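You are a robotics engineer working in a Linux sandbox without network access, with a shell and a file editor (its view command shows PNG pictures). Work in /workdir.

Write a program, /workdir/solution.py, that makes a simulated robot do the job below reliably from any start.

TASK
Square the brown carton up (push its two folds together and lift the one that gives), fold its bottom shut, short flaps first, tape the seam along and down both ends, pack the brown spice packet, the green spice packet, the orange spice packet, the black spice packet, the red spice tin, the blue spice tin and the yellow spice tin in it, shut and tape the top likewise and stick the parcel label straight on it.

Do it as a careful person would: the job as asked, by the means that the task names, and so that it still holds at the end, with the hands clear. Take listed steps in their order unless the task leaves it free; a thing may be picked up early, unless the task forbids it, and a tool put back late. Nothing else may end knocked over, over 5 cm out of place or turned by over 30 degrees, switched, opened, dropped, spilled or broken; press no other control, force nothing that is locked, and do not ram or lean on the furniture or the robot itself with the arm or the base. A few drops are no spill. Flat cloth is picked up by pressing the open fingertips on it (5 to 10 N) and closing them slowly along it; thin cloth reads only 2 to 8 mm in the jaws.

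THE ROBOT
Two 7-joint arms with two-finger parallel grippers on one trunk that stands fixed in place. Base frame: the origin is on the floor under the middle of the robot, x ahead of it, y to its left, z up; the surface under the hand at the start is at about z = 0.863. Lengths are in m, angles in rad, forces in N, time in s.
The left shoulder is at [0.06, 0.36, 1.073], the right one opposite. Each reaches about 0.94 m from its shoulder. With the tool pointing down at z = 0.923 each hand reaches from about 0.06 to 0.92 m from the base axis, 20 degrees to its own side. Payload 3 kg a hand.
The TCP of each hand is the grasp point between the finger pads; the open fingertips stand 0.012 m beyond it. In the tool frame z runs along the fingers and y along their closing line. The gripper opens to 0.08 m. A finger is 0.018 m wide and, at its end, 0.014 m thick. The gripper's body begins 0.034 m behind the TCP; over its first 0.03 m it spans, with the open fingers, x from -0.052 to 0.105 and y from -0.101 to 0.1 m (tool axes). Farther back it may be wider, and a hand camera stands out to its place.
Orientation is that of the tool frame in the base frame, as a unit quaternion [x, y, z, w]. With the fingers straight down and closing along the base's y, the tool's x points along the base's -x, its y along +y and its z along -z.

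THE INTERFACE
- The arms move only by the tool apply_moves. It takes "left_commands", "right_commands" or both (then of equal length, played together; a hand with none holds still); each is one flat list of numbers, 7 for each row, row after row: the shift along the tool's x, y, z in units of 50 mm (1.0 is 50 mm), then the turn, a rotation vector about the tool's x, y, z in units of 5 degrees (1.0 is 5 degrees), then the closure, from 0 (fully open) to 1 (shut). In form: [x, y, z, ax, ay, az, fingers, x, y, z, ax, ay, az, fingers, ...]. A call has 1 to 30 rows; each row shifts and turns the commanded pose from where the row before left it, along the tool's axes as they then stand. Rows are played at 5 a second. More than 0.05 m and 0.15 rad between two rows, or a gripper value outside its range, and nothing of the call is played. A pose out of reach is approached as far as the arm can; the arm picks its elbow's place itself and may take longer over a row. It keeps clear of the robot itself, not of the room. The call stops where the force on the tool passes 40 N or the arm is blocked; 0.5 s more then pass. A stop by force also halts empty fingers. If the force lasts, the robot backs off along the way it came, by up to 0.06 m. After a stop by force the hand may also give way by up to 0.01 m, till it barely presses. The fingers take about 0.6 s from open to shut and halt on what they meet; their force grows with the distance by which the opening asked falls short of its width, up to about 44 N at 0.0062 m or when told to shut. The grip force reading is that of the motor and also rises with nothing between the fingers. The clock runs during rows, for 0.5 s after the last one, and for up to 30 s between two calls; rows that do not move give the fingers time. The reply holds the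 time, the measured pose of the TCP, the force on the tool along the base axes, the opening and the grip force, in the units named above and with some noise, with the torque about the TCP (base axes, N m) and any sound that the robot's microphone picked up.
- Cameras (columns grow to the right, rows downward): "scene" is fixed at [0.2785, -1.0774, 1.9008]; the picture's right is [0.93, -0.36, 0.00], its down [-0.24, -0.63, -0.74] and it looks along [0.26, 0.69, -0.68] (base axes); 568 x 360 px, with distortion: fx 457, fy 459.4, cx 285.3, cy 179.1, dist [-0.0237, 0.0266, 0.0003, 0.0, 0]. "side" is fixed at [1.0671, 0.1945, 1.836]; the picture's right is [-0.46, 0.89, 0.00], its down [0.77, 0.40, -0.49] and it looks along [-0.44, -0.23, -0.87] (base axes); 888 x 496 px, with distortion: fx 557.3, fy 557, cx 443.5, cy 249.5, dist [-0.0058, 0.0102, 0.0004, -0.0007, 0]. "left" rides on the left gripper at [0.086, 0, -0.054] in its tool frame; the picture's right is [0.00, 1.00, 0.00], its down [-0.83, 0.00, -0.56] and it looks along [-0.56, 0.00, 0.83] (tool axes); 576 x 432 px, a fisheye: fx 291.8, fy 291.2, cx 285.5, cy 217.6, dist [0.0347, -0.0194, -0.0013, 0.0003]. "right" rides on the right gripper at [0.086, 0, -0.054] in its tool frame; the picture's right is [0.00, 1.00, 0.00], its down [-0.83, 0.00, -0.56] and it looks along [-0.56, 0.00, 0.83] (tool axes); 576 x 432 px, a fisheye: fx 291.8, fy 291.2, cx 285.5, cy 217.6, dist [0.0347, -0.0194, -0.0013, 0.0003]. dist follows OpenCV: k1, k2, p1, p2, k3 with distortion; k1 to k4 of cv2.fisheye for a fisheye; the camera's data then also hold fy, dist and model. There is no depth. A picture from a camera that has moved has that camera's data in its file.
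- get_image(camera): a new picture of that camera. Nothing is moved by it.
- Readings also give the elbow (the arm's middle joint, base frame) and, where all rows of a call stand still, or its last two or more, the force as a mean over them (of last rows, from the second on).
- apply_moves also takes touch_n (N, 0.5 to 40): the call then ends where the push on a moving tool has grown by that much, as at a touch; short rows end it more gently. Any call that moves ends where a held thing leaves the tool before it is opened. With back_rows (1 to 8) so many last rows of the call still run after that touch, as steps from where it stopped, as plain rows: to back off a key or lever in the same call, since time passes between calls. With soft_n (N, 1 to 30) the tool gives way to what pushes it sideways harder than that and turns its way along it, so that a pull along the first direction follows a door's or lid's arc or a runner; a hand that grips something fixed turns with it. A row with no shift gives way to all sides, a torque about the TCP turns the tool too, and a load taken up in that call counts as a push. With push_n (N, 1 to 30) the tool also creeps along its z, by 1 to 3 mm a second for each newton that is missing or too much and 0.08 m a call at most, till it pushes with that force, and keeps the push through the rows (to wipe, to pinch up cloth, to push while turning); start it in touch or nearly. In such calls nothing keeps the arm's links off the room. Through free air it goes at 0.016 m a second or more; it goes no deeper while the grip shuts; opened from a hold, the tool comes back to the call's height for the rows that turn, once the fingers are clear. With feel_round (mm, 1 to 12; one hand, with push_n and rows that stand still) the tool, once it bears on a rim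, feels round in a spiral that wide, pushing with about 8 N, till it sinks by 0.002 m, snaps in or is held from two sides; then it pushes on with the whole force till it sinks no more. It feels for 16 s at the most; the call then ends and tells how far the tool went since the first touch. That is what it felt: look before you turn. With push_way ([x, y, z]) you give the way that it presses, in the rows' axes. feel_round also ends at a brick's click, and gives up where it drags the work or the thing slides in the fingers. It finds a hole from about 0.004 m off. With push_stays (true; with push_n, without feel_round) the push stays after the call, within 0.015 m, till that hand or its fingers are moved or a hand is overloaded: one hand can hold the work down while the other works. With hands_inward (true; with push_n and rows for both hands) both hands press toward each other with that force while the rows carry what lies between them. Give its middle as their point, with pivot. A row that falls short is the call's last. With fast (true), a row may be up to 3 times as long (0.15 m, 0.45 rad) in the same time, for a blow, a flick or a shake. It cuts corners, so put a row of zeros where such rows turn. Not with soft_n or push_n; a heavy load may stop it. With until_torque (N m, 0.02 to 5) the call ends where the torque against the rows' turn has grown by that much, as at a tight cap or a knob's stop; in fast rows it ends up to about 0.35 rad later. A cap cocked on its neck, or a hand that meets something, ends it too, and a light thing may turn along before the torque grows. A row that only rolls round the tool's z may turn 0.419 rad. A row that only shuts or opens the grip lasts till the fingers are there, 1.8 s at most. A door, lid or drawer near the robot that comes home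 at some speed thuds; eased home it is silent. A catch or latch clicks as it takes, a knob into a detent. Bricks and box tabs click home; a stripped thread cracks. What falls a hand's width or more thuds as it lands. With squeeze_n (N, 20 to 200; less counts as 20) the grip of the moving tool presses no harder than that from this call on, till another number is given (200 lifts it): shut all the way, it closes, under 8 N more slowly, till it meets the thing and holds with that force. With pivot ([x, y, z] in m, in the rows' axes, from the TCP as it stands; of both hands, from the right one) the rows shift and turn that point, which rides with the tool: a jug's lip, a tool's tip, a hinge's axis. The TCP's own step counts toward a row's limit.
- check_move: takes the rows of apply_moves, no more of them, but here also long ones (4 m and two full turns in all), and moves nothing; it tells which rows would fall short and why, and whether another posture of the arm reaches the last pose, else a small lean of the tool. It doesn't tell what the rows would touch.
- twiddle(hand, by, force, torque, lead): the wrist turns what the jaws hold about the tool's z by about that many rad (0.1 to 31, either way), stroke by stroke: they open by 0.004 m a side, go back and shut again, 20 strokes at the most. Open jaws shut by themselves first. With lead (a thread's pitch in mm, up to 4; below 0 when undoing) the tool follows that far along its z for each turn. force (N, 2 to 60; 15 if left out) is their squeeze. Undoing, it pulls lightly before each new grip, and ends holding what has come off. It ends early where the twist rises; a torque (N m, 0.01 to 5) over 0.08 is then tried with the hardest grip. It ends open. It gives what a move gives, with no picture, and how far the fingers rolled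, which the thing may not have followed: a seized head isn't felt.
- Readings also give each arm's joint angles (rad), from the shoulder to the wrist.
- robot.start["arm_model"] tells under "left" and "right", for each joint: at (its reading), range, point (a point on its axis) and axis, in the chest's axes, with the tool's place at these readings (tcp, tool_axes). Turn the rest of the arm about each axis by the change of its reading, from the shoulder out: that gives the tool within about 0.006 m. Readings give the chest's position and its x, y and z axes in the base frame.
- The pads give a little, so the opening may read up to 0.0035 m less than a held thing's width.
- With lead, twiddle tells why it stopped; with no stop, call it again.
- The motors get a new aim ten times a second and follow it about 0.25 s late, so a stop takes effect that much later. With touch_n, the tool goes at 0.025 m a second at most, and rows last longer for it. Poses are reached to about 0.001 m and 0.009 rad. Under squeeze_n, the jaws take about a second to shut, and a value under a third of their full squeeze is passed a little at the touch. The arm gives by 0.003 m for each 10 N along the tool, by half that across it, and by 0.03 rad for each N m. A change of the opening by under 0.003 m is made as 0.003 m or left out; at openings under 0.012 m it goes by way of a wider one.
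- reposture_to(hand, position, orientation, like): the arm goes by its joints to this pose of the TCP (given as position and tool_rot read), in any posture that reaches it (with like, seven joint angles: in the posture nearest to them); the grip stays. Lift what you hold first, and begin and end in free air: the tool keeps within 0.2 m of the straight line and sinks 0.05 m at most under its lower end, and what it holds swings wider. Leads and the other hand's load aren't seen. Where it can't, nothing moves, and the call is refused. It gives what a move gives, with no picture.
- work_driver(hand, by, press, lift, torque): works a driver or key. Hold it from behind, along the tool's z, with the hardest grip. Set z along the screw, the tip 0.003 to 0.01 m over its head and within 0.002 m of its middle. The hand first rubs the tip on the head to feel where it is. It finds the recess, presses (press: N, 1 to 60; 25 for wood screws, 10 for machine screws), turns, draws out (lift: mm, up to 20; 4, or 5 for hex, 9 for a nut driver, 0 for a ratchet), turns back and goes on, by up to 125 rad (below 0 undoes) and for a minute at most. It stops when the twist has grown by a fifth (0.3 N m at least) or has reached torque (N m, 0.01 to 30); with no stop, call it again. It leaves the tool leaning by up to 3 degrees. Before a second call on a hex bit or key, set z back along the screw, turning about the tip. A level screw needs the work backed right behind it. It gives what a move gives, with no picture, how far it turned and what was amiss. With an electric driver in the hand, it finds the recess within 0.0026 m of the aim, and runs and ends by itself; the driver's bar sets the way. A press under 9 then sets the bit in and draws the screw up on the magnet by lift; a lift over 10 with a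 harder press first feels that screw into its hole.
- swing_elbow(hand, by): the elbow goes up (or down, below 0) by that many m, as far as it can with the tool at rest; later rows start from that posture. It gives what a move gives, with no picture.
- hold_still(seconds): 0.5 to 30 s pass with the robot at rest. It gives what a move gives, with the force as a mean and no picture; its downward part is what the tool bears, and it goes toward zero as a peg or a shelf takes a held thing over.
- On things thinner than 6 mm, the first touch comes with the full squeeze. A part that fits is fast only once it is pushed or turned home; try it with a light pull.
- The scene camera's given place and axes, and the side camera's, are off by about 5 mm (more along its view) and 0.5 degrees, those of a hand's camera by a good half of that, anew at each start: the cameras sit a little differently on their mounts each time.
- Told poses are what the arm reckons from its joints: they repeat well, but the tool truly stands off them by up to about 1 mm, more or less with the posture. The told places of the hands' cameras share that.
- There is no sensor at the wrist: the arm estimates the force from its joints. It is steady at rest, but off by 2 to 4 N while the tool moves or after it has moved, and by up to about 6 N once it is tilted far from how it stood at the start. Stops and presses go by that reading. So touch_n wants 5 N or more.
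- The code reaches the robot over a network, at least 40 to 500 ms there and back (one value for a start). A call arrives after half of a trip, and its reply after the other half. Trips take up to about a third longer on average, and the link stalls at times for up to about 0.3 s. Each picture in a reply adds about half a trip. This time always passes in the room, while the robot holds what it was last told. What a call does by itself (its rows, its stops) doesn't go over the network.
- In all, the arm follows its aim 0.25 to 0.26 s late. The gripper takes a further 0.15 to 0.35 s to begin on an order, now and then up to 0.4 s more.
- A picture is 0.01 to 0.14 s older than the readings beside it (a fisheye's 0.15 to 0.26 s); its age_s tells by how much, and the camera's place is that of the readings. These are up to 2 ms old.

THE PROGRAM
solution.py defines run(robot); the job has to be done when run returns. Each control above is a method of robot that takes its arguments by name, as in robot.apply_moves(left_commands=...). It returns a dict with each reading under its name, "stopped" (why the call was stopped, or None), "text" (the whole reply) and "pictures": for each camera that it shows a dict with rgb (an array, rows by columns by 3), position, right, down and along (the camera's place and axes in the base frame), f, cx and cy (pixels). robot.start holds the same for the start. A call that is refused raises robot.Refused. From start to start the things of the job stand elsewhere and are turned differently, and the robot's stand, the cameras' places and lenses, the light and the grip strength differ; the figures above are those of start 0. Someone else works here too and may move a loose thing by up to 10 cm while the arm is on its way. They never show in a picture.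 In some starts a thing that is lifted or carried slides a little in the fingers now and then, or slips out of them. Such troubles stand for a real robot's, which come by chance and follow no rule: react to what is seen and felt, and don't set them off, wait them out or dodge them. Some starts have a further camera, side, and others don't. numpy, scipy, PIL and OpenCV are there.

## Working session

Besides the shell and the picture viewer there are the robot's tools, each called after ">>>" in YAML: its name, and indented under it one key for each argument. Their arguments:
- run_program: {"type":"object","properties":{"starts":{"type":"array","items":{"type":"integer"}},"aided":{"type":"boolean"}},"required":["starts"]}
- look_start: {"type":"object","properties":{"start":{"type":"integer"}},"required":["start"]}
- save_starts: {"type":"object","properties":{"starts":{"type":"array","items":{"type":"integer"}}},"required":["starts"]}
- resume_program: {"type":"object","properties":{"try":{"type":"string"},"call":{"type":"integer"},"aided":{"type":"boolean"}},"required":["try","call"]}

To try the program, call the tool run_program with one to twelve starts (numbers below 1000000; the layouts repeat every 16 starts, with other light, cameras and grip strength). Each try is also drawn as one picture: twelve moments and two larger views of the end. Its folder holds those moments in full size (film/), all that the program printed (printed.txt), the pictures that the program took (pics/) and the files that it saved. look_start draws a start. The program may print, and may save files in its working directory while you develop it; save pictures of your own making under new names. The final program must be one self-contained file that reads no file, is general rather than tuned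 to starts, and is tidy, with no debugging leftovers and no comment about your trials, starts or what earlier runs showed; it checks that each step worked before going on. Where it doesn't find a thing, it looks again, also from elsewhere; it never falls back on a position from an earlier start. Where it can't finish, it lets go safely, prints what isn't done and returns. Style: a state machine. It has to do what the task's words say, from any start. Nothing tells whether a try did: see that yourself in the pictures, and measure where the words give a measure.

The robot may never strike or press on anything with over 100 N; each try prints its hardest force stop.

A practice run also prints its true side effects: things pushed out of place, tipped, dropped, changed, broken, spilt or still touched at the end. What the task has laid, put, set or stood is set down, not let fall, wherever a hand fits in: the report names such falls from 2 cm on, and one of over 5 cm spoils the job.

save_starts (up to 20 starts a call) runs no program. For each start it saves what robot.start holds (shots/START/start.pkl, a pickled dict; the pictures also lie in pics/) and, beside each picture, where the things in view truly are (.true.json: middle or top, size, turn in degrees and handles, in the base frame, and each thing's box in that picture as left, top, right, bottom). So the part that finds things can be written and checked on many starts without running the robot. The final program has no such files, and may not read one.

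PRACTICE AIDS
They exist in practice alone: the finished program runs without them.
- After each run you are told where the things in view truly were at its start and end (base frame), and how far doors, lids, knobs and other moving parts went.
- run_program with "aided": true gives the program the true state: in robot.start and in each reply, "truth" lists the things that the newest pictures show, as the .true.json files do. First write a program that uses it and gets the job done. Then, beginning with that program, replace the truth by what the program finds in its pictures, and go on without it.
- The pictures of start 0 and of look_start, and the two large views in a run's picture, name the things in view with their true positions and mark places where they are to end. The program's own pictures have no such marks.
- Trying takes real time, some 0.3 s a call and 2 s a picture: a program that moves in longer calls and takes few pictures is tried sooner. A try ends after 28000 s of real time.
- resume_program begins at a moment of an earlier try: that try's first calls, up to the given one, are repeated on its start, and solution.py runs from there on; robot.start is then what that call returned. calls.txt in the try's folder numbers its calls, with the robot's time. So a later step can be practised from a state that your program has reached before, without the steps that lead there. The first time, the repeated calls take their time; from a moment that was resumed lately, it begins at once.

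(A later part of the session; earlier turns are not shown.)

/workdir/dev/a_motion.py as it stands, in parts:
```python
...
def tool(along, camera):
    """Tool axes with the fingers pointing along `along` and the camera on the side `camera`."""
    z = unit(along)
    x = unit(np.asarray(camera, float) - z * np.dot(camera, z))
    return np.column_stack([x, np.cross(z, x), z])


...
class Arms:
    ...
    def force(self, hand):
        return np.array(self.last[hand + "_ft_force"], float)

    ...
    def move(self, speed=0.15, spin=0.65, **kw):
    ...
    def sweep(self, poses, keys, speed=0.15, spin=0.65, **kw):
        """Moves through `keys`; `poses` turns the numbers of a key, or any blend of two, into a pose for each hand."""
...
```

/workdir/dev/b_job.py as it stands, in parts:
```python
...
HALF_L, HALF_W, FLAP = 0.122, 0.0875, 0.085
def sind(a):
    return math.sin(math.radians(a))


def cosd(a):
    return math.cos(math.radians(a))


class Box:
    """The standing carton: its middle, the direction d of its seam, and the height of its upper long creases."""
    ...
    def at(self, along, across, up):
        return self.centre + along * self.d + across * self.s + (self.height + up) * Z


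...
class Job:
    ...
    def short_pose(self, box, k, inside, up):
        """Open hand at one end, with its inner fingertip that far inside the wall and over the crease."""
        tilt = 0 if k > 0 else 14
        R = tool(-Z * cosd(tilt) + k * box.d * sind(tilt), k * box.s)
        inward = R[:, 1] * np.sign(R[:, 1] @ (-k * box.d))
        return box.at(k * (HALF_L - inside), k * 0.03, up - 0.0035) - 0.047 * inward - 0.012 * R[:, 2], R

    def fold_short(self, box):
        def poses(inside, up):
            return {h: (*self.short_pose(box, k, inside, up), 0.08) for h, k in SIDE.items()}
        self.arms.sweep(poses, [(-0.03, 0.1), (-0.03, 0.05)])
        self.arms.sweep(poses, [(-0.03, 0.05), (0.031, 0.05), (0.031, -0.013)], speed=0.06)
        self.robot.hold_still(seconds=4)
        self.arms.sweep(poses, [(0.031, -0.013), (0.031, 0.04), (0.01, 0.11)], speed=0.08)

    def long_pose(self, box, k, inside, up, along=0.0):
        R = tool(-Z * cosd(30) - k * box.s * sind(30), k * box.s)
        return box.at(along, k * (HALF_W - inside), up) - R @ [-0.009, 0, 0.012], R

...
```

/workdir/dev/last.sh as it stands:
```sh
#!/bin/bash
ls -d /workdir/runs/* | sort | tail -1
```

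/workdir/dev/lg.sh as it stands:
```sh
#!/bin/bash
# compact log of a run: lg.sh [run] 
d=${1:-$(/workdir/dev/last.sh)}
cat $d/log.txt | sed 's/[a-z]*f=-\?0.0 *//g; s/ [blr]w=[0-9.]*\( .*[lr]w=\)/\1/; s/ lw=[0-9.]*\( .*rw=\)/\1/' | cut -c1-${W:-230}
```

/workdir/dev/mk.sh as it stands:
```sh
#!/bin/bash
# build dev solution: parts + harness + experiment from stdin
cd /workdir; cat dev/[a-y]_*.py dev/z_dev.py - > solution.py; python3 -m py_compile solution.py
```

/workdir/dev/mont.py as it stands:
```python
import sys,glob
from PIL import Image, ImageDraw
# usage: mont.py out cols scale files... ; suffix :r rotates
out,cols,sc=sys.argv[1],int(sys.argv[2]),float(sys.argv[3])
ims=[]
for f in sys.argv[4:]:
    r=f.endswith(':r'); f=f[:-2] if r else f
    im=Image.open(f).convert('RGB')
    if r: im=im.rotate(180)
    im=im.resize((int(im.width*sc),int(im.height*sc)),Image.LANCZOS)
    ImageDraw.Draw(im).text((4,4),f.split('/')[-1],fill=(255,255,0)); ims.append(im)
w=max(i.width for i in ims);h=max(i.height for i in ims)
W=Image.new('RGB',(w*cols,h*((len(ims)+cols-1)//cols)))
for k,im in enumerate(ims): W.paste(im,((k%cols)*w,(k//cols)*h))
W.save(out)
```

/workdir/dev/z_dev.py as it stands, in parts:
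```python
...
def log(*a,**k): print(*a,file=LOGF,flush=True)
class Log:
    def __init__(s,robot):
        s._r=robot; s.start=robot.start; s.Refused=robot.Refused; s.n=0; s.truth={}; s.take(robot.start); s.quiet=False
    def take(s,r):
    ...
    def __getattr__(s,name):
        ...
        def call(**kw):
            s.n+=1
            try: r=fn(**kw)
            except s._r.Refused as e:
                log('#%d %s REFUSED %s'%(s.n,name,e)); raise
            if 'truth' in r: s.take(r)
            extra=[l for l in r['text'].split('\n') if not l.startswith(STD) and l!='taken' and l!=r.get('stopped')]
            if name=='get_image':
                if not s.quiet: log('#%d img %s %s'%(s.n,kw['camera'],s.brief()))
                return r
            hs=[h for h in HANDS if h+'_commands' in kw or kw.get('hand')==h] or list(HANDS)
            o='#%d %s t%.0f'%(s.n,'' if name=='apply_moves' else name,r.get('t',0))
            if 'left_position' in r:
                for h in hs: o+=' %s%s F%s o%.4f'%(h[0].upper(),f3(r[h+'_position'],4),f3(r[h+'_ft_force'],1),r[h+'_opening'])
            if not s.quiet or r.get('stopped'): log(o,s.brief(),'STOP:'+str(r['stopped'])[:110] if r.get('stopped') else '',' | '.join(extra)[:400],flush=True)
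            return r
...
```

>>> resume_program:
  try: "runs/012_start12"
  call: 74
  aided: true

```text
start 12: the program ran to its end; ended at 206 s after 31 calls; force stops 3, the hardest at 52 N; side effects: parcel is still touched; parcel gun is still touched; parcel left bottom is still touched; parcel right bottom is still touched; parcel front bottom is still touched; picture: runs/024_start12/film.png
truly, at the start (base frame, m): brown carton middle [0.602, 0.064, 0.865], turned -101.0 degrees; spice packet middle [0.744, 0.444, 0.882], turned 120.0 degrees; brown carton inside top [0.558, 0.072, 0.951], turned -101.0 degrees; spice packet middle [0.47, 0.273, 0.882], turned -100.0 degrees; spice packet middle [0.468, 0.425, 0.882], turned 10.0 degrees; spice packet middle [0.712, 0.275, 0.882], turned -146.0 degrees; spice tin middle [0.392, 0.135, 0.882], turned -170.0 degrees; spice tin middle [0.362, 0.234, 0.882], turned -122.0 degrees; spice tin middle [0.604, 0.298, 0.882], turned -111.0 degrees; parcel label middle [0.671, -0.505, 0.938], turned -93.0 degrees; brown carton back top flap middle [0.663, -0.12, 0.875], turned to 0.0 degrees (shut 90.0, open 0.0); brown carton back wall middle [0.571, -0.103, 0.875], turned to 178.0 degrees (shut 90.0, open 0.0); brown carton right top flap middle [0.653, -0.154, 0.868], turned to -0.0 degrees (shut 90.0, open 0.0); brown carton front top flap middle [0.694, 0.047, 0.865], turned to 0.0 degrees (shut 90.0, open 0.0); brown carton back bottom flap middle [0.479, -0.086, 0.875], turned to 0.0 degrees (shut 90.0, open 0.0); brown carton left top flap middle [0.697, 0.082, 0.872], turned to 0.0 degrees (shut 90.0, open 0.0)
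truly, at the end (base frame, m): brown carton middle [0.466, 0.086, 0.998], turned -100.0 degrees; spice packet middle [0.744, 0.444, 0.882], turned 120.0 degrees; brown carton inside top [0.547, 0.072, 1.052], turned -100.0 degrees; spice packet middle [0.47, 0.273, 0.882], turned -100.0 degrees; spice packet middle [0.468, 0.425, 0.882], turned 10.0 degrees; spice packet middle [0.712, 0.275, 0.882], turned -146.0 degrees; spice tin middle [0.389, 0.137, 0.882], turned -167.0 degrees; spice tin middle [0.362, 0.234, 0.882], turned -122.0 degrees; spice tin middle [0.604, 0.298, 0.882], turned -111.0 degrees; parcel label middle [0.671, -0.505, 0.938], turned -93.0 degrees; brown carton front bottom flap middle [0.439, 0.091, 1.085], turned to -25.0 degrees (shut 90.0, open 0.0); red tape gun middle [0.56, -0.33, 1.141], turned -3.0 degrees; brown carton right bottom flap middle [0.531, -0.035, 1.079], turned to 56.1 degrees (shut 90.0, open 0.0); brown carton left bottom flap middle [0.545, 0.144, 1.083], turned to 45.9 degrees (shut 90.0, open 0.0); brown carton right wall middle [0.524, -0.069, 1.007], turned to 75.6 degrees (shut 90.0, open 0.0); brown carton front top flap middle [0.479, 0.084, 0.905], turned to 3.2 degrees (shut 90.0, open 0.0)
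truly, parts that move: brown carton back top flap turns from 90 (shut) to 0 (open) degrees: 0 at the start, 0 to 0 on the way, 0 at the end; brown carton back wall turns from 90 (shut) to 0 (open) degrees: 178 at the start, 91.2 to 178 on the way, 104.3 at the end; brown carton right top flap turns from 90 (shut) to 0 (open) degrees: -0 at the start, -0 to -0 on the way, -0 at the end; brown carton front top flap turns from 90 (shut) to 0 (open) degrees: 0 at the start, 0 to 3.2 on the way, 3.2 at the end; brown carton back bottom flap turns from 90 (shut) to 0 (open) degrees: 0 at the start, -28.5 to 0.1 on the way, -12.9 at the end; brown carton left top flap turns from 90 (shut) to 0 (open) degrees: 0 at the start, 0 to 0 on the way, 0 at the end; brown carton right bottom flap turns from 90 (shut) to 0 (open) degrees: -0.5 at the start, -0.5 to 96.4 on the way, 56.1 at the end; brown carton left bottom flap turns from 90 (shut) to 0 (open) degrees: 1 at the start, 0.3 to 90.6 on the way, 45.9 at the end
```

```bash
cd /workdir; W=240 dev/lg.sh | tail -n +6; d=$(dev/last.sh); python3 dev/mont.py v/a.png 3 1 $(ls $d/pics/*scene.png | tail -5) $(ls $d/pics/*left.png | tail -1):r; tail -1 $d/calls.txt
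```

```text
#6  t158 L(0.4108,0.0513,1.1609) F(0.1,-2.2,-0.9) o0.0794 R(0.6496,0.0100,1.1613) F(-1.5,0.5,-1.1) o0.0801 C(0.515,-0.054,0.999) y-9 t90 bbf=0.1 fbf=1.0 lbf=0.5 rbf=0.2 rw=88.8  
   J [0.07, -0.353, 0.569, 2.149, 0.197, 1.304, -1.189] [0.265, 0.508, 0.431, 1.168, -0.209, 1.504, -0.737]
#7  t160 L(0.3399,0.0950,1.1081) F(-0.3,-1.2,-2.0) o0.0794 R(0.7165,-0.0317,1.1201) F(0.6,1.6,0.2) o0.0801 C(0.515,-0.054,0.999) y-9 t90 bbf=0.1 fbf=1.0 lbf=0.5 rbf=0.2 rw=88.8  
#8  t163 L(0.4026,0.0825,1.0795) F(-11.3,6.2,2.9) o0.0780 R(0.6592,-0.0230,1.0995) F(11.3,-5.4,3.0) o0.0784 C(0.471,-0.028,0.999) y-17 t90 bbf=-27.8 fbf=-25.9 lbf=41.9 rbf=44.1 rw=56.6 STOP:stopped in row 13 (right hand): the force on the t
#9 hold_still t168 L(0.4030,0.0818,1.0804) F(-6.0,3.0,5.8) o0.0788 R(0.6588,-0.0219,1.1004) F(7.7,-4.4,7.0) o0.0788 C(0.473,-0.030,0.999) y-17 t90 bbf=-26.5 fbf=-23.3 lbf=39.8 rbf=43.5 rw=57.7  
#10  t169 L(0.4062,0.0802,1.0792) F(-6.1,3.5,6.1) o0.0788 R(0.6590,-0.0221,1.0982) F(11.3,-5.1,4.3) o0.0784 C(0.476,-0.031,0.999) y-16 t90 bbf=-28.5 fbf=-25.3 lbf=43.4 rbf=46.9 rw=59.2 STOP:stopped in row 3 (right hand): the force on the to
   J [0.106, -0.429, 0.543, 2.456, 0.241, 0.974, -1.248] [0.206, 0.333, 0.389, 1.63, -0.297, 1.033, -0.7]
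#11 img scene C(0.475,-0.031,0.999) y-16 t90 bbf=-28.5 fbf=-25.3 lbf=43.4 rbf=46.9 rw=59.2
#12  t171 L(0.5402,0.0710,1.1139) F(1.9,-6.2,16.2) o0.0798 R(0.5540,-0.0945,1.1017) F(-1.2,-1.7,1.2) o0.0497 C(0.466,0.029,1.005) y-66 t92 bbf=-12.7 fbf=-31.7 lbf=53.1 rbf=23.4 rw=62.4  
#13  t172 L(0.5430,0.0688,1.1082) F(-0.6,-2.3,2.5) o0.0794 C(0.434,0.034,0.999) y-84 t90 bbf=-12.7 fbf=-13.8 lbf=55.7 rbf=24.5 rw=78.7 STOP:stopped in row 4 (left hand): the force on the tool passed its limit at 47 N (the readings are from 
#14 img scene C(0.434,0.034,0.999) y-84 t90 bbf=-12.7 fbf=-13.8 lbf=55.7 rbf=24.4 rw=78.7
#15  t175 R(0.5672,-0.0288,1.0733) F(-0.7,-2.9,33.7) o0.0497 C(0.440,0.069,0.999) y-82 t90 bbf=-24.5 fbf=-13.6 lbf=27.6 rbf=69.2 rw=79.4  
#16 img scene C(0.440,0.069,0.999) y-82 t90 bbf=-24.5 fbf=-13.6 lbf=27.6 rbf=69.2 rw=79.4
#17  t178 L(0.5107,0.1571,1.1051) F(-0.4,-1.4,0.7) o0.0497 C(0.450,0.063,0.999) y-86 t90 bbf=-14.8 fbf=-13.5 lbf=45.8 rbf=95.4 rw=87.9  
#18  t180 L(0.4998,0.0912,1.0617) F(3.3,0.6,5.6) o0.0497 C(0.442,0.051,0.999) y-81 t90 bbf=-13.0 fbf=-27.5 lbf=90.6 rbf=96.4 rw=87.7  
#19 hold_still t183 L(0.4998,0.0911,1.0616) F(3.0,0.4,5.6) o0.0497 R(0.5657,-0.0281,1.0600) F(-3.8,-3.4,6.0) o0.0493 C(0.442,0.051,0.999) y-81 t90 bbf=-13.0 fbf=-27.5 lbf=90.6 rbf=96.4 rw=87.7  
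#20  t185 L(0.5168,0.1862,1.1545) F(-0.1,-2.4,-1.1) o0.0497 R(0.5485,-0.1246,1.1515) F(-0.1,-1.2,-1.9) o0.0497 C(0.445,0.082,0.999) y-83 t90 bbf=-12.9 fbf=-13.6 lbf=45.0 rbf=55.5 rw=86.6  
   J [-0.04, -0.244, 0.197, 2.164, 0.602, 1.288, -1.787] [0.01, -0.208, 0.3, 2.176, 0.63, 0.986, -1.403]
#21 img scene C(0.445,0.082,0.999) y-83 t90 bbf=-12.9 fbf=-13.6 lbf=45.0 rbf=55.5 rw=86.6
#22  t188 R(0.4964,-0.2472,1.1452) F(0.4,1.8,0.1) o0.0798 C(0.445,0.082,0.999) y-83 t90 bbf=-12.9 fbf=-13.6 lbf=45.0 lw=86.6 rbf=55.5  
#23  t192 L(0.4609,0.0430,1.1631) F(-0.5,-1.1,-0.2) o0.0745 C(0.445,0.082,0.999) y-83 t90 bbf=-12.9 fbf=-13.6 lbf=45.0 rbf=55.5 rw=86.6  
#24  t195 L(0.4604,0.0419,1.0642) F(-2.0,1.6,5.7) o0.0395 C(0.469,0.086,0.999) y-100 t83 fbf=-23.3 ftf=0.8 lbf=45.0 rbf=55.8 rw=76.8  
#25  t197 L(0.4608,0.0420,1.0601) F(-1.9,2.3,12.6) o0.0395 C(0.467,0.086,0.998) y-100 t83 fbf=-24.2 ftf=2.1 lbf=45.5 rbf=56.1 rw=75.7  
   J [-0.449, -0.506, 1.126, 2.429, 0.469, 0.674, 0.194] [-0.326, -0.403, 0.508, 2.244, 0.202, 1.244, 0.079]
#26 img scene C(0.467,0.086,0.998) y-100 t83 fbf=-24.2 ftf=2.1 lbf=45.5 rbf=56.1 rw=75.7
#27 img left C(0.467,0.086,0.998) y-100 t83 fbf=-24.2 ftf=2.1 lbf=45.5 rbf=56.1 rw=75.7
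   {'name': 'brown carton', 'centre': [0.467, 0.086, 0.998], 'yaw': -100.0, 'tilt': 83, 'foot_top_z': [0.948, 1.049]}
   {'name': 'brown carton inside', 'top': [0.547, 0.072, 1.053], 'yaw': -100.0}
   {'name': 'parcel label', 'centre': [0.671, -0.505, 0.938], 'yaw': -93.0, 'tilt': 0, 'foot_top_z': [0.937, 0.939]}
   {'name': 'brown carton front bottom flap', 'centre': [0.439, 0.09, 1.086], 'pivot': [0.461, 0.087, 1.049], 'now': -24.2}
   {'name': 'brown carton right bottom flap', 'centre': [0.531, -0.035, 1.08], 'pivot': [0.52, -0.068, 1.055], 'now': 56.1}
   {'name': 'brown carton left bottom flap', 'centre': [0.546, 0.144, 1.084], 'pivot': [0.562, 0.172, 1.055], 'now': 45.5}
   {'name': 'brown carton right wall', 'centre': [0.525, -0.069, 1.008], 'pivot': [0.449, -0.033, 0.999], 'now': 75.7}
   {'name': 'brown carton front top flap', 'centre': [0.48, 0.084, 0.905], 'pivot': [0.473, 0.085, 0.948], 'now': 2.1}
   {'name': 'brown carton back wall', 'centre': [0.625, 0.016, 1.018], 'pivot': [0.603, -0.102, 1.018], 'now': 104.3}
#28  t200 R(0.5104,-0.3449,0.8858) F(-1.1,2.0,0.5) o0.0497 C(0.466,0.086,0.998) y-100 t83 fbf=-24.5 ftf=2.7 lbf=45.7 rbf=56.1 rw=75.6  
#29  t201 R(0.5098,-0.3452,0.8859) F(0.3,1.6,-0.1) o0.0220 C(0.466,0.086,0.998) y-100 t83 fbf=-24.6 ftf=2.7 lbf=45.7 rbf=56.1 rw=75.6  
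#30  t204 R(0.5067,-0.3443,1.1362) F(-0.7,1.5,-5.7) o0.0220 C(0.466,0.086,0.998) y-100 t84 fbf=-25.0 ftf=3.2 lbf=45.9 rbf=56.1 rw=75.6  
#31 hold_still t206 L(0.4605,0.0417,1.0591) F(-1.4,-0.4,13.4) o0.0395 R(0.5063,-0.3444,1.1352) F(0.1,0.9,-6.6) o0.0220 C(0.466,0.086,0.998) y-100 t84 fbf=-25.0 ftf=3.2 lbf=45.9 rbf=56.1 rw=75.6  
105 206.0 s hold_still
```

View /workdir/v/a.png

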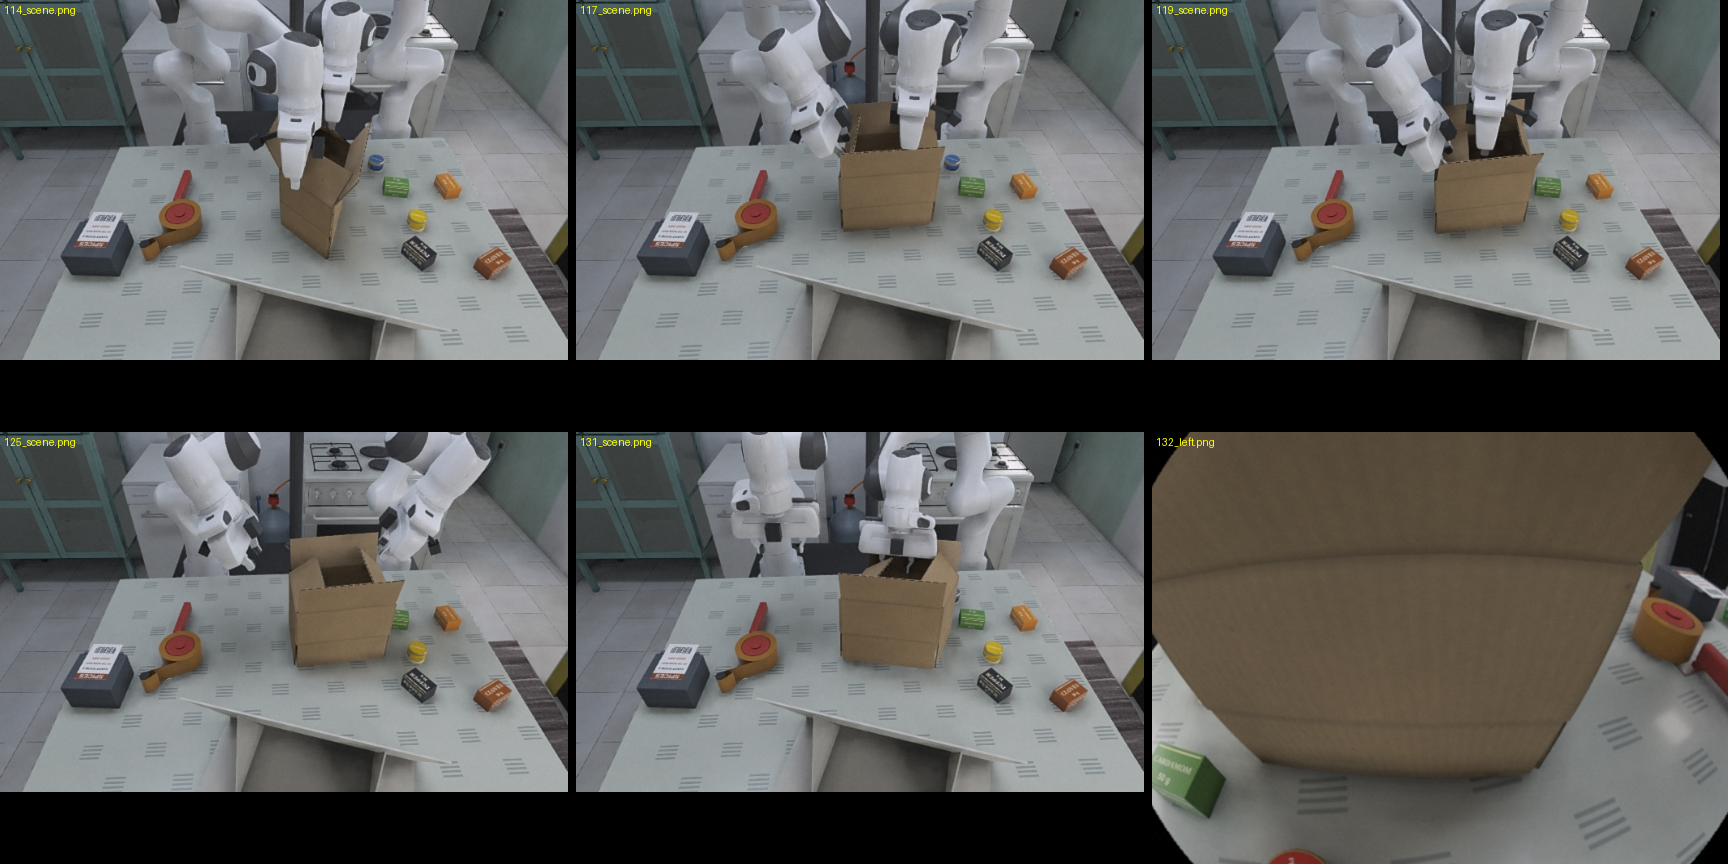

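```bash
cd /workdir
python3 - <<'E'
s=open('dev/b_job.py').read()
s=s.replace("tilt = 0 if k > 0 else 14","tilt = 0 if k > 0 else np.interp(up, [0.05, 0.1], [0, 14])").replace("k * (HALF_L - inside), k * 0.03, up","k * (HALF_L - inside), 0, up")
s=s.replace("(0.031, 0.05), (0.031, -0.013)]","(0.024, 0.05), (0.024, -0.009)]").replace("[(0.031, -0.013), (0.031, 0.04), (0.01, 0.11)]","[(0.024, -0.009), (0.024, 0.04), (0.01, 0.11)]")
open('dev/b_job.py','w').write(s)
s=open('dev/z_dev.py').read()
s=s.replace("            return r\n        return call","            if s.abort and r.get('stopped') and 'touch_n' not in kw:\n                s._r.get_image(camera='scene'); raise RuntimeError('stop')\n            return r\n        return call").replace("s.quiet=False","s.quiet=False; s.abort=True")
open('dev/z_dev.py','w').write(s)
E
sed -n '/^def run/,$p' solution.py > /tmp/run.py; dev/mk.sh < /tmp/run.py
```

```text
(no output)
```

>>> resume_program:
  try: "runs/012_start12"
  call: 74
  aided: true

```text
start 12: the program crashed; ended at 179 s after 18 calls; force stops 1, the hardest at 43 N; side effects: parcel back bottom is still touched; picture: runs/025_start12/film.png
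truly, at the start (base frame, m): brown carton middle [0.602, 0.064, 0.865], turned -101.0 degrees; spice packet middle [0.744, 0.444, 0.882], turned 120.0 degrees; brown carton inside top [0.558, 0.072, 0.951], turned -101.0 degrees; spice packet middle [0.47, 0.273, 0.882], turned -100.0 degrees; spice packet middle [0.468, 0.425, 0.882], turned 10.0 degrees; spice packet middle [0.712, 0.275, 0.882], turned -146.0 degrees; spice tin middle [0.392, 0.135, 0.882], turned -170.0 degrees; spice tin middle [0.362, 0.234, 0.882], turned -122.0 degrees; spice tin middle [0.604, 0.298, 0.882], turned -111.0 degrees; parcel label middle [0.671, -0.505, 0.938], turned -93.0 degrees; brown carton back top flap middle [0.663, -0.12, 0.875], turned to 0.0 degrees (shut 90.0, open 0.0); brown carton back wall middle [0.571, -0.103, 0.875], turned to 178.0 degrees (shut 90.0, open 0.0); brown carton right top flap middle [0.653, -0.154, 0.868], turned to -0.0 degrees (shut 90.0, open 0.0); brown carton front top flap middle [0.694, 0.047, 0.865], turned to 0.0 degrees (shut 90.0, open 0.0); brown carton back bottom flap middle [0.479, -0.086, 0.875], turned to 0.0 degrees (shut 90.0, open 0.0); brown carton left top flap middle [0.697, 0.082, 0.872], turned to 0.0 degrees (shut 90.0, open 0.0)
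truly, at the end (base frame, m): brown carton middle [0.533, 0.011, 0.999], turned -6.0 degrees; spice packet middle [0.744, 0.444, 0.882], turned 120.0 degrees; brown carton inside top [0.541, 0.097, 1.044], turned -6.0 degrees; spice packet middle [0.47, 0.273, 0.882], turned -100.0 degrees; spice packet middle [0.468, 0.425, 0.882], turned 10.0 degrees; spice packet middle [0.712, 0.275, 0.882], turned -146.0 degrees; spice tin middle [0.392, 0.135, 0.882], turned -170.0 degrees; spice tin middle [0.362, 0.234, 0.882], turned -122.0 degrees; spice tin middle [0.604, 0.298, 0.882], turned -111.0 degrees; parcel label middle [0.671, -0.505, 0.938], turned -93.0 degrees; brown carton back bottom flap middle [0.556, 0.184, 1.093], turned to -0.8 degrees (shut 90.0, open 0.0); brown carton front bottom flap middle [0.533, 0.011, 1.093], turned to 0.7 degrees (shut 90.0, open 0.0); brown carton left bottom flap middle [0.461, 0.104, 1.067], turned to 60.9 degrees (shut 90.0, open 0.0); brown carton back wall middle [0.556, 0.183, 0.999], turned to 92.2 degrees (shut 90.0, open 0.0); brown carton right bottom flap middle [0.629, 0.09, 1.068], turned to 59.4 degrees (shut 90.0, open 0.0); brown carton left wall middle [0.423, 0.109, 0.999], turned to 87.8 degrees (shut 90.0, open 0.0)
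truly, parts that move: brown carton back top flap turns from 90 (shut) to 0 (open) degrees: 0 at the start, 0 to 0 on the way, 0 at the end; brown carton back wall turns from 90 (shut) to 0 (open) degrees: 178 at the start, 90.8 to 178 on the way, 92.2 at the end; brown carton right top flap turns from 90 (shut) to 0 (open) degrees: -0 at the start, -0 to -0 on the way, -0 at the end; brown carton front top flap turns from 90 (shut) to 0 (open) degrees: 0 at the start, 0 to 0 on the way, 0 at the end; brown carton back bottom flap turns from 90 (shut) to 0 (open) degrees: 0 at the start, -0.8 to 12.1 on the way, -0.8 at the end; brown carton left top flap turns from 90 (shut) to 0 (open) degrees: 0 at the start, 0 to 0 on the way, 0 at the end; brown carton right bottom flap turns from 90 (shut) to 0 (open) degrees: -0.5 at the start, -0.5 to 104.2 on the way, 59.4 at the end; brown carton left bottom flap turns from 90 (shut) to 0 (open) degrees: 1 at the start, 0.2 to 106.9 on the way, 60.9 at the end
Traceback (most recent call last):
  File "solution.py", line 250, in run
    j.fold_long(b); joints(a); r.get_image(camera='scene')
    ~~~~~~~~~~~^^^
  File "solution.py", line 179, in fold_long
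    self.arms.move(left=[middle(0.1), (*self.long_pose(box, 1, -0.035, 0.11, 0.04), 0.05), self.long_pose(box, 1, -0.02, 0.05, 0.04)])
    ~~~~~~~~~~~~~~^^^^^^^^^^^^^^^^^^^^^^^^^^^^^^^^^^^^^^^^^^^^^^^^^^^^^^^^^^^^^^^^^^^^^^^^^^^^^^^^^^^^^^^^^^^^^^^^^^^^^^^^^^^^^^^^^^^^
  File "solution.py", line 73, in move
    self.last = self.robot.apply_moves(**{h + "_commands": [float(x) for r in rows[h][i:i + 30] for x in r] for h in rows}, **kw)
                ~~~~~~~~~~~~~~~~~~~~~~^^^^^^^^^^^^^^^^^^^^^^^^^^^^^^^^^^^^^^^^^^^^^^^^^^^^^^^^^^^^^^^^^^^^^^^^^^^^^^^^^^^^^^^^^^^
  File "solution.py", line 235, in call
    s._r.get_image(camera='scene'); raise RuntimeError('stop')
                                    ^^^^^^^^^^^^^^^^^^^^^^^^^^
RuntimeError: stop
```

```bash
cd /workdir; W=240 dev/lg.sh | tail -n +7; d=$(dev/last.sh); python3 dev/mont.py v/a.png 3 1 $(ls $d/pics/*scene.png | tail -5) $(ls $d/pics/*left.png | tail -1):r; tail -1 $d/calls.txt
```

```text
   J [0.07, -0.354, 0.569, 2.15, 0.195, 1.302, -1.19] [0.267, 0.511, 0.431, 1.162, -0.208, 1.508, -0.737]
#7  t159 L(0.3336,0.0655,1.1074) F(-1.7,-2.9,-0.8) o0.0794 R(0.7246,-0.0023,1.1105) F(-1.4,1.4,-0.6) o0.0801 C(0.515,-0.054,0.999) y-9 t90 bbf=0.1 lbf=0.4 rw=89.2  
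#8  t162 L(0.3906,0.0549,1.0556) F(2.4,-2.1,9.3) o0.0801 R(0.6698,0.0079,1.0551) F(-6.6,2.8,8.0) o0.0801 C(0.517,-0.055,0.999) y-10 t90 bbf=0.1 lbf=101.3 rbf=100.9 rw=89.0  
#9 hold_still t166 L(0.3905,0.0550,1.0539) F(3.7,-2.6,7.3) o0.0801 R(0.6699,0.0078,1.0538) F(-5.9,2.8,6.2) o0.0801 C(0.517,-0.055,0.999) y-10 t90 bbf=0.1 lbf=106.9 rbf=104.2 rw=89.0  
#10  t169 L(0.3742,0.0581,1.1682) F(-1.0,-1.5,-2.4) o0.0794 R(0.6822,0.0046,1.1796) F(1.2,1.6,-0.6) o0.0801 C(0.516,-0.055,0.999) y-10 t90 bbf=0.1 fbf=1.0 lbf=61.0 rbf=59.5 rw=89.0  
   J [0.106, -0.469, 0.548, 2.22, 0.25, 1.339, -1.199] [0.293, 0.452, 0.38, 1.251, -0.349, 1.306, -0.709]
#11 img scene C(0.516,-0.055,0.999) y-10 t90 bbf=0.1 fbf=1.0 lbf=61.0 rbf=59.5 rw=89.0
#12  t171 L(0.5379,0.0745,1.1116) F(-1.8,-0.2,-0.8) o0.0794 R(0.5576,-0.0970,1.1057) F(-0.2,-1.3,-0.7) o0.0500 C(0.516,-0.055,0.999) y-10 t90 bbf=0.1 fbf=1.0 lbf=61.0 rbf=59.5 rw=89.0  
#13  t173 L(0.5385,0.0742,1.0585) F(-1.4,-1.2,2.3) o0.0794 C(0.518,-0.056,0.999) y-10 t90 bbf=0.1 fbf=0.7 lbf=91.5 rbf=91.3 rw=87.8  
#14 img scene C(0.518,-0.056,0.999) y-10 t90 bbf=0.1 fbf=0.7 lbf=91.5 lw=87.7 rbf=91.3
#15  t176 R(0.5708,-0.0337,1.0603) F(-1.5,-9.2,0.6) o0.0497 C(0.540,-0.014,0.999) y-2 t90 bbf=12.1 fbf=5.7 lbf=90.1 lw=87.7 rbf=90.2  
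#16 img scene C(0.540,-0.014,0.999) y-2 t90 bbf=12.1 fbf=5.6 lbf=90.1 lw=87.7 rbf=90.2
#17  t179 L(0.5128,0.1579,1.1135) F(-0.7,-1.3,-0.6) o0.0497 C(0.533,0.011,0.999) y-6 t90 bbf=-0.8 fbf=0.7 lbf=60.9 lw=87.8 rbf=59.4 STOP:stopped in row 12 (left hand): the force on the tool passed its limit at 43 N (the readings are from af
92 179.1 s get_image
```

View /workdir/v/a.png

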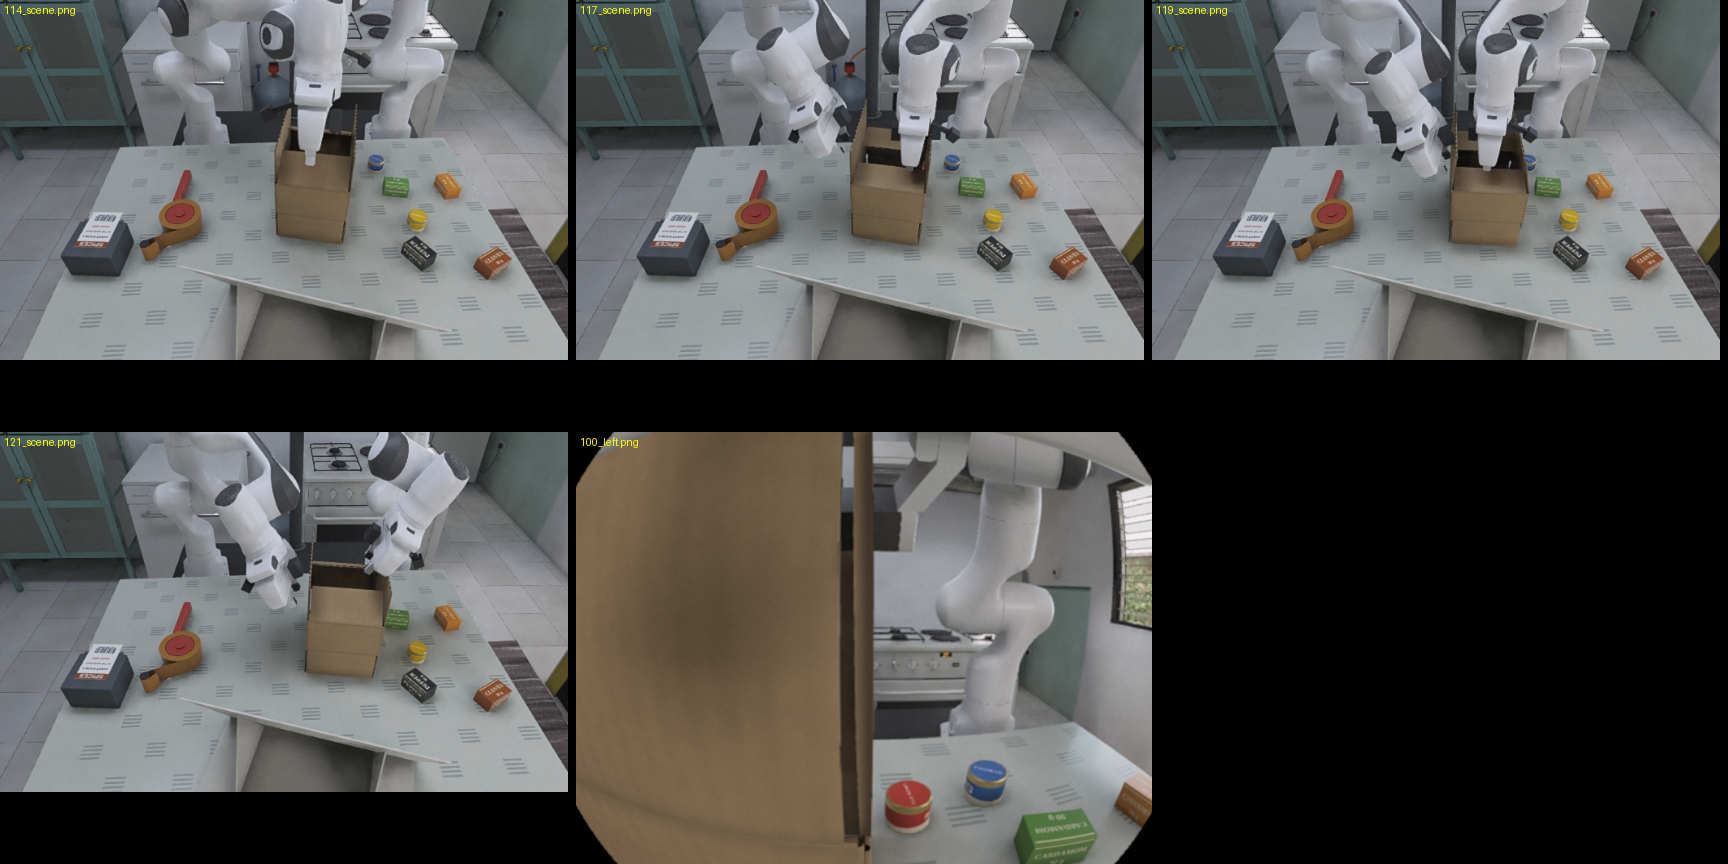

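```bash
cd /workdir; grep -n "" runs/025_start12/calls.txt | sed -n '84,90p'; dev/mk.sh <<'E'
def run(robot):
    r=Log(robot); j=Job(r); a=j.arms
    box=Box((0.532,0.029),170,0.187)
    def middle(up): return box.at(0, 0.045, up + 0.012), tool(-Z, box.s)
    a.move(left=[middle(0.11), middle(0.05)], right=[(*j.long_pose(box, -1, -0.05, 0.1), 0.08), j.long_pose(box, -1, -0.02, 0.075)])
    a.move(left=[middle(-0.012)], speed=0.05)
    def P(g):
        rad=np.interp(g,[30,90],[0.074,0.048])
        return {'right':j.long_pose(box,-1,rad*sind(g)-0.002*cosd(g),rad*cosd(g)+0.002*sind(g))}
    G=[-10,0,4,8,14,22,32,45,60,75,88]
    for u,v in zip(G,G[1:]):
        a.sweep(P,[u,v],speed=0.04); log('  g',v, a.force('left'))
    r.get_image(camera='scene')
E
```

```text
84:84 168.8 s apply_moves
85:85 168.9 s get_image
86:86 171.3 s apply_moves
87:87 173.1 s apply_moves
88:88 173.2 s get_image
89:89 175.8 s apply_moves
90:90 175.8 s get_image
```

>>> resume_program:
  try: "runs/025_start12"
  call: 85
  aided: true

```text
start 12: the program ran to its end; ended at 185 s after 13 calls; force stops 0; side effects: parcel left bottom is still touched; parcel back bottom is still touched; parcel right bottom is still touched; parcel front bottom is still touched; picture: runs/026_start12/film.png
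truly, at the start (base frame, m): brown carton middle [0.602, 0.064, 0.865], turned -101.0 degrees; spice packet middle [0.744, 0.444, 0.882], turned 120.0 degrees; brown carton inside top [0.558, 0.072, 0.951], turned -101.0 degrees; spice packet middle [0.47, 0.273, 0.882], turned -100.0 degrees; spice packet middle [0.468, 0.425, 0.882], turned 10.0 degrees; spice packet middle [0.712, 0.275, 0.882], turned -146.0 degrees; spice tin middle [0.392, 0.135, 0.882], turned -170.0 degrees; spice tin middle [0.362, 0.234, 0.882], turned -122.0 degrees; spice tin middle [0.604, 0.298, 0.882], turned -111.0 degrees; parcel label middle [0.671, -0.505, 0.938], turned -93.0 degrees; brown carton back top flap middle [0.663, -0.12, 0.875], turned to 0.0 degrees (shut 90.0, open 0.0); brown carton back wall middle [0.571, -0.103, 0.875], turned to 178.0 degrees (shut 90.0, open 0.0); brown carton right top flap middle [0.653, -0.154, 0.868], turned to -0.0 degrees (shut 90.0, open 0.0); brown carton front top flap middle [0.694, 0.047, 0.865], turned to 0.0 degrees (shut 90.0, open 0.0); brown carton back bottom flap middle [0.479, -0.086, 0.875], turned to 0.0 degrees (shut 90.0, open 0.0); brown carton left top flap middle [0.697, 0.082, 0.872], turned to 0.0 degrees (shut 90.0, open 0.0)
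truly, at the end (base frame, m): brown carton middle [0.515, -0.059, 0.999], turned -10.0 degrees; spice packet middle [0.744, 0.444, 0.882], turned 120.0 degrees; brown carton inside top [0.53, 0.027, 1.044], turned -10.0 degrees; spice packet middle [0.47, 0.273, 0.882], turned -100.0 degrees; spice packet middle [0.468, 0.425, 0.882], turned 10.0 degrees; spice packet middle [0.712, 0.275, 0.882], turned -146.0 degrees; spice tin middle [0.392, 0.135, 0.882], turned -170.0 degrees; spice tin middle [0.362, 0.234, 0.882], turned -122.0 degrees; spice tin middle [0.604, 0.298, 0.882], turned -111.0 degrees; parcel label middle [0.671, -0.505, 0.938], turned -93.0 degrees; brown carton front bottom flap middle [0.522, -0.016, 1.05], turned to 90.4 degrees (shut 90.0, open 0.0); brown carton back bottom flap middle [0.551, 0.111, 1.093], turned to -0.3 degrees (shut 90.0, open 0.0); brown carton back wall middle [0.551, 0.111, 0.999], turned to 92.1 degrees (shut 90.0, open 0.0); brown carton left bottom flap middle [0.455, 0.038, 1.041], turned to 97.2 degrees (shut 90.0, open 0.0); brown carton right bottom flap middle [0.611, 0.014, 1.041], turned to 96.3 degrees (shut 90.0, open 0.0); brown carton left wall middle [0.413, 0.047, 0.999], turned to 87.9 degrees (shut 90.0, open 0.0)
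truly, parts that move: brown carton back top flap turns from 90 (shut) to 0 (open) degrees: 0 at the start, 0 to 0 on the way, 0 at the end; brown carton back wall turns from 90 (shut) to 0 (open) degrees: 178 at the start, 90.8 to 178 on the way, 92.1 at the end; brown carton right top flap turns from 90 (shut) to 0 (open) degrees: -0 at the start, -0 to -0 on the way, -0 at the end; brown carton front top flap turns from 90 (shut) to 0 (open) degrees: 0 at the start, 0 to 0 on the way, 0 at the end; brown carton back bottom flap turns from 90 (shut) to 0 (open) degrees: 0 at the start, -0.3 to 2.5 on the way, -0.3 at the end; brown carton left top flap turns from 90 (shut) to 0 (open) degrees: 0 at the start, 0 to 0 on the way, 0 at the end; brown carton right bottom flap turns from 90 (shut) to 0 (open) degrees: -0.5 at the start, -0.5 to 104.2 on the way, 96.3 at the end; brown carton left bottom flap turns from 90 (shut) to 0 (open) degrees: 1 at the start, 0.2 to 106.9 on the way, 97.2 at the end
```

```bash
cd /workdir; W=200 dev/lg.sh
```

```text
#1  t172 L(0.5394,0.0736,1.1122) F(-1.5,-0.8,-1.4) o0.0794 R(0.5106,-0.0898,1.1317) F(-0.3,0.0,-2.0) o0.0801 C(0.516,-0.055,0.999) y-10 t90 bbf=0.1 fbf=1.0 lbf=61.0 rbf=59.5 rw=89.0  
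#2  t174 L(0.5396,0.0738,1.0525) F(-2.8,-0.8,6.4) o0.0798 C(0.516,-0.056,0.999) y-10 t90 fbf=1.0 lbf=96.7 rbf=96.2 rw=88.1  
#3  t175 R(0.5140,-0.0723,1.1306) F(-0.1,0.3,-0.8) o0.0801 C(0.516,-0.056,0.999) y-10 t90 bbf=0.2 fbf=1.0 lbf=96.9 rbf=96.3 rw=88.1  
  g 0 [-3.3 -1.   7.4]
#4  t176 R(0.5150,-0.0670,1.1309) F(-1.2,-1.1,-1.7) o0.0801 C(0.516,-0.056,0.999) y-10 t90 bbf=0.2 fbf=3.2 lbf=96.9 rbf=96.3 rw=88.1  
  g 4 [-3.1 -0.5  7.1]
#5  t177 R(0.5159,-0.0630,1.1307) F(-1.1,-2.2,-1.0) o0.0801 C(0.516,-0.055,1.000) y-10 t90 bbf=0.3 fbf=6.0 lbf=97.0 rbf=96.4 rw=88.1  
  g 8 [-3.1  0.6  7.2]
#6  t178 R(0.5170,-0.0561,1.1289) F(-1.3,-4.3,-0.8) o0.0801 C(0.517,-0.055,1.000) y-10 t90 bbf=0.5 fbf=10.9 lbf=97.1 rbf=96.4 rw=88.1  
  g 14 [-2.5  2.2  6.9]
#7  t179 R(0.5188,-0.0465,1.1268) F(-2.4,-7.8,0.4) o0.0801 C(0.517,-0.052,1.001) y-10 t90 bbf=2.1 fbf=16.5 lbf=97.6 rbf=96.8 rw=88.0  
  g 22 [-0.8  3.2  6.6]
#8  t180 R(0.5209,-0.0349,1.1216) F(-2.7,-6.1,0.9) o0.0801 C(0.516,-0.051,0.999) y-10 t90 bbf=2.5 fbf=25.9 lbf=97.3 rbf=96.6 rw=87.9  
  g 32 [-0.4  2.4  6.4]
#9  t181 R(0.5227,-0.0246,1.1098) F(-1.9,-1.6,5.7) o0.0801 C(0.516,-0.052,0.999) y-10 t90 bbf=2.5 fbf=39.4 lbf=97.2 rbf=96.5 rw=87.9  
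  g 45 [-1.5  0.6  7.1]
#10  t183 R(0.5236,-0.0186,1.0936) F(-0.8,0.5,6.7) o0.0801 C(0.516,-0.053,0.999) y-10 t90 bbf=2.5 fbf=54.1 lbf=97.2 rbf=96.4 rw=87.9  
  g 60 [ 0.  -2.3  6.1]
#11  t184 R(0.5237,-0.0174,1.0785) F(0.4,4.8,9.6) o0.0801 C(0.516,-0.055,0.999) y-10 t90 bbf=1.9 fbf=72.3 lbf=97.2 rbf=96.3 rw=87.9  
  g 75 [-0.6 -5.1  6.3]
#12  t185 R(0.5232,-0.0198,1.0662) F(-0.4,4.8,9.9) o0.0801 C(0.515,-0.059,0.999) y-10 t90 bbf=-0.3 fbf=90.4 lbf=97.2 rbf=96.3 rw=87.9  
  g 88 [-1.5 -5.8  6.3]
#13 img scene C(0.515,-0.059,0.999) y-10 t90 bbf=-0.3 fbf=90.4 lbf=97.2 lw=87.9 rbf=96.3
```

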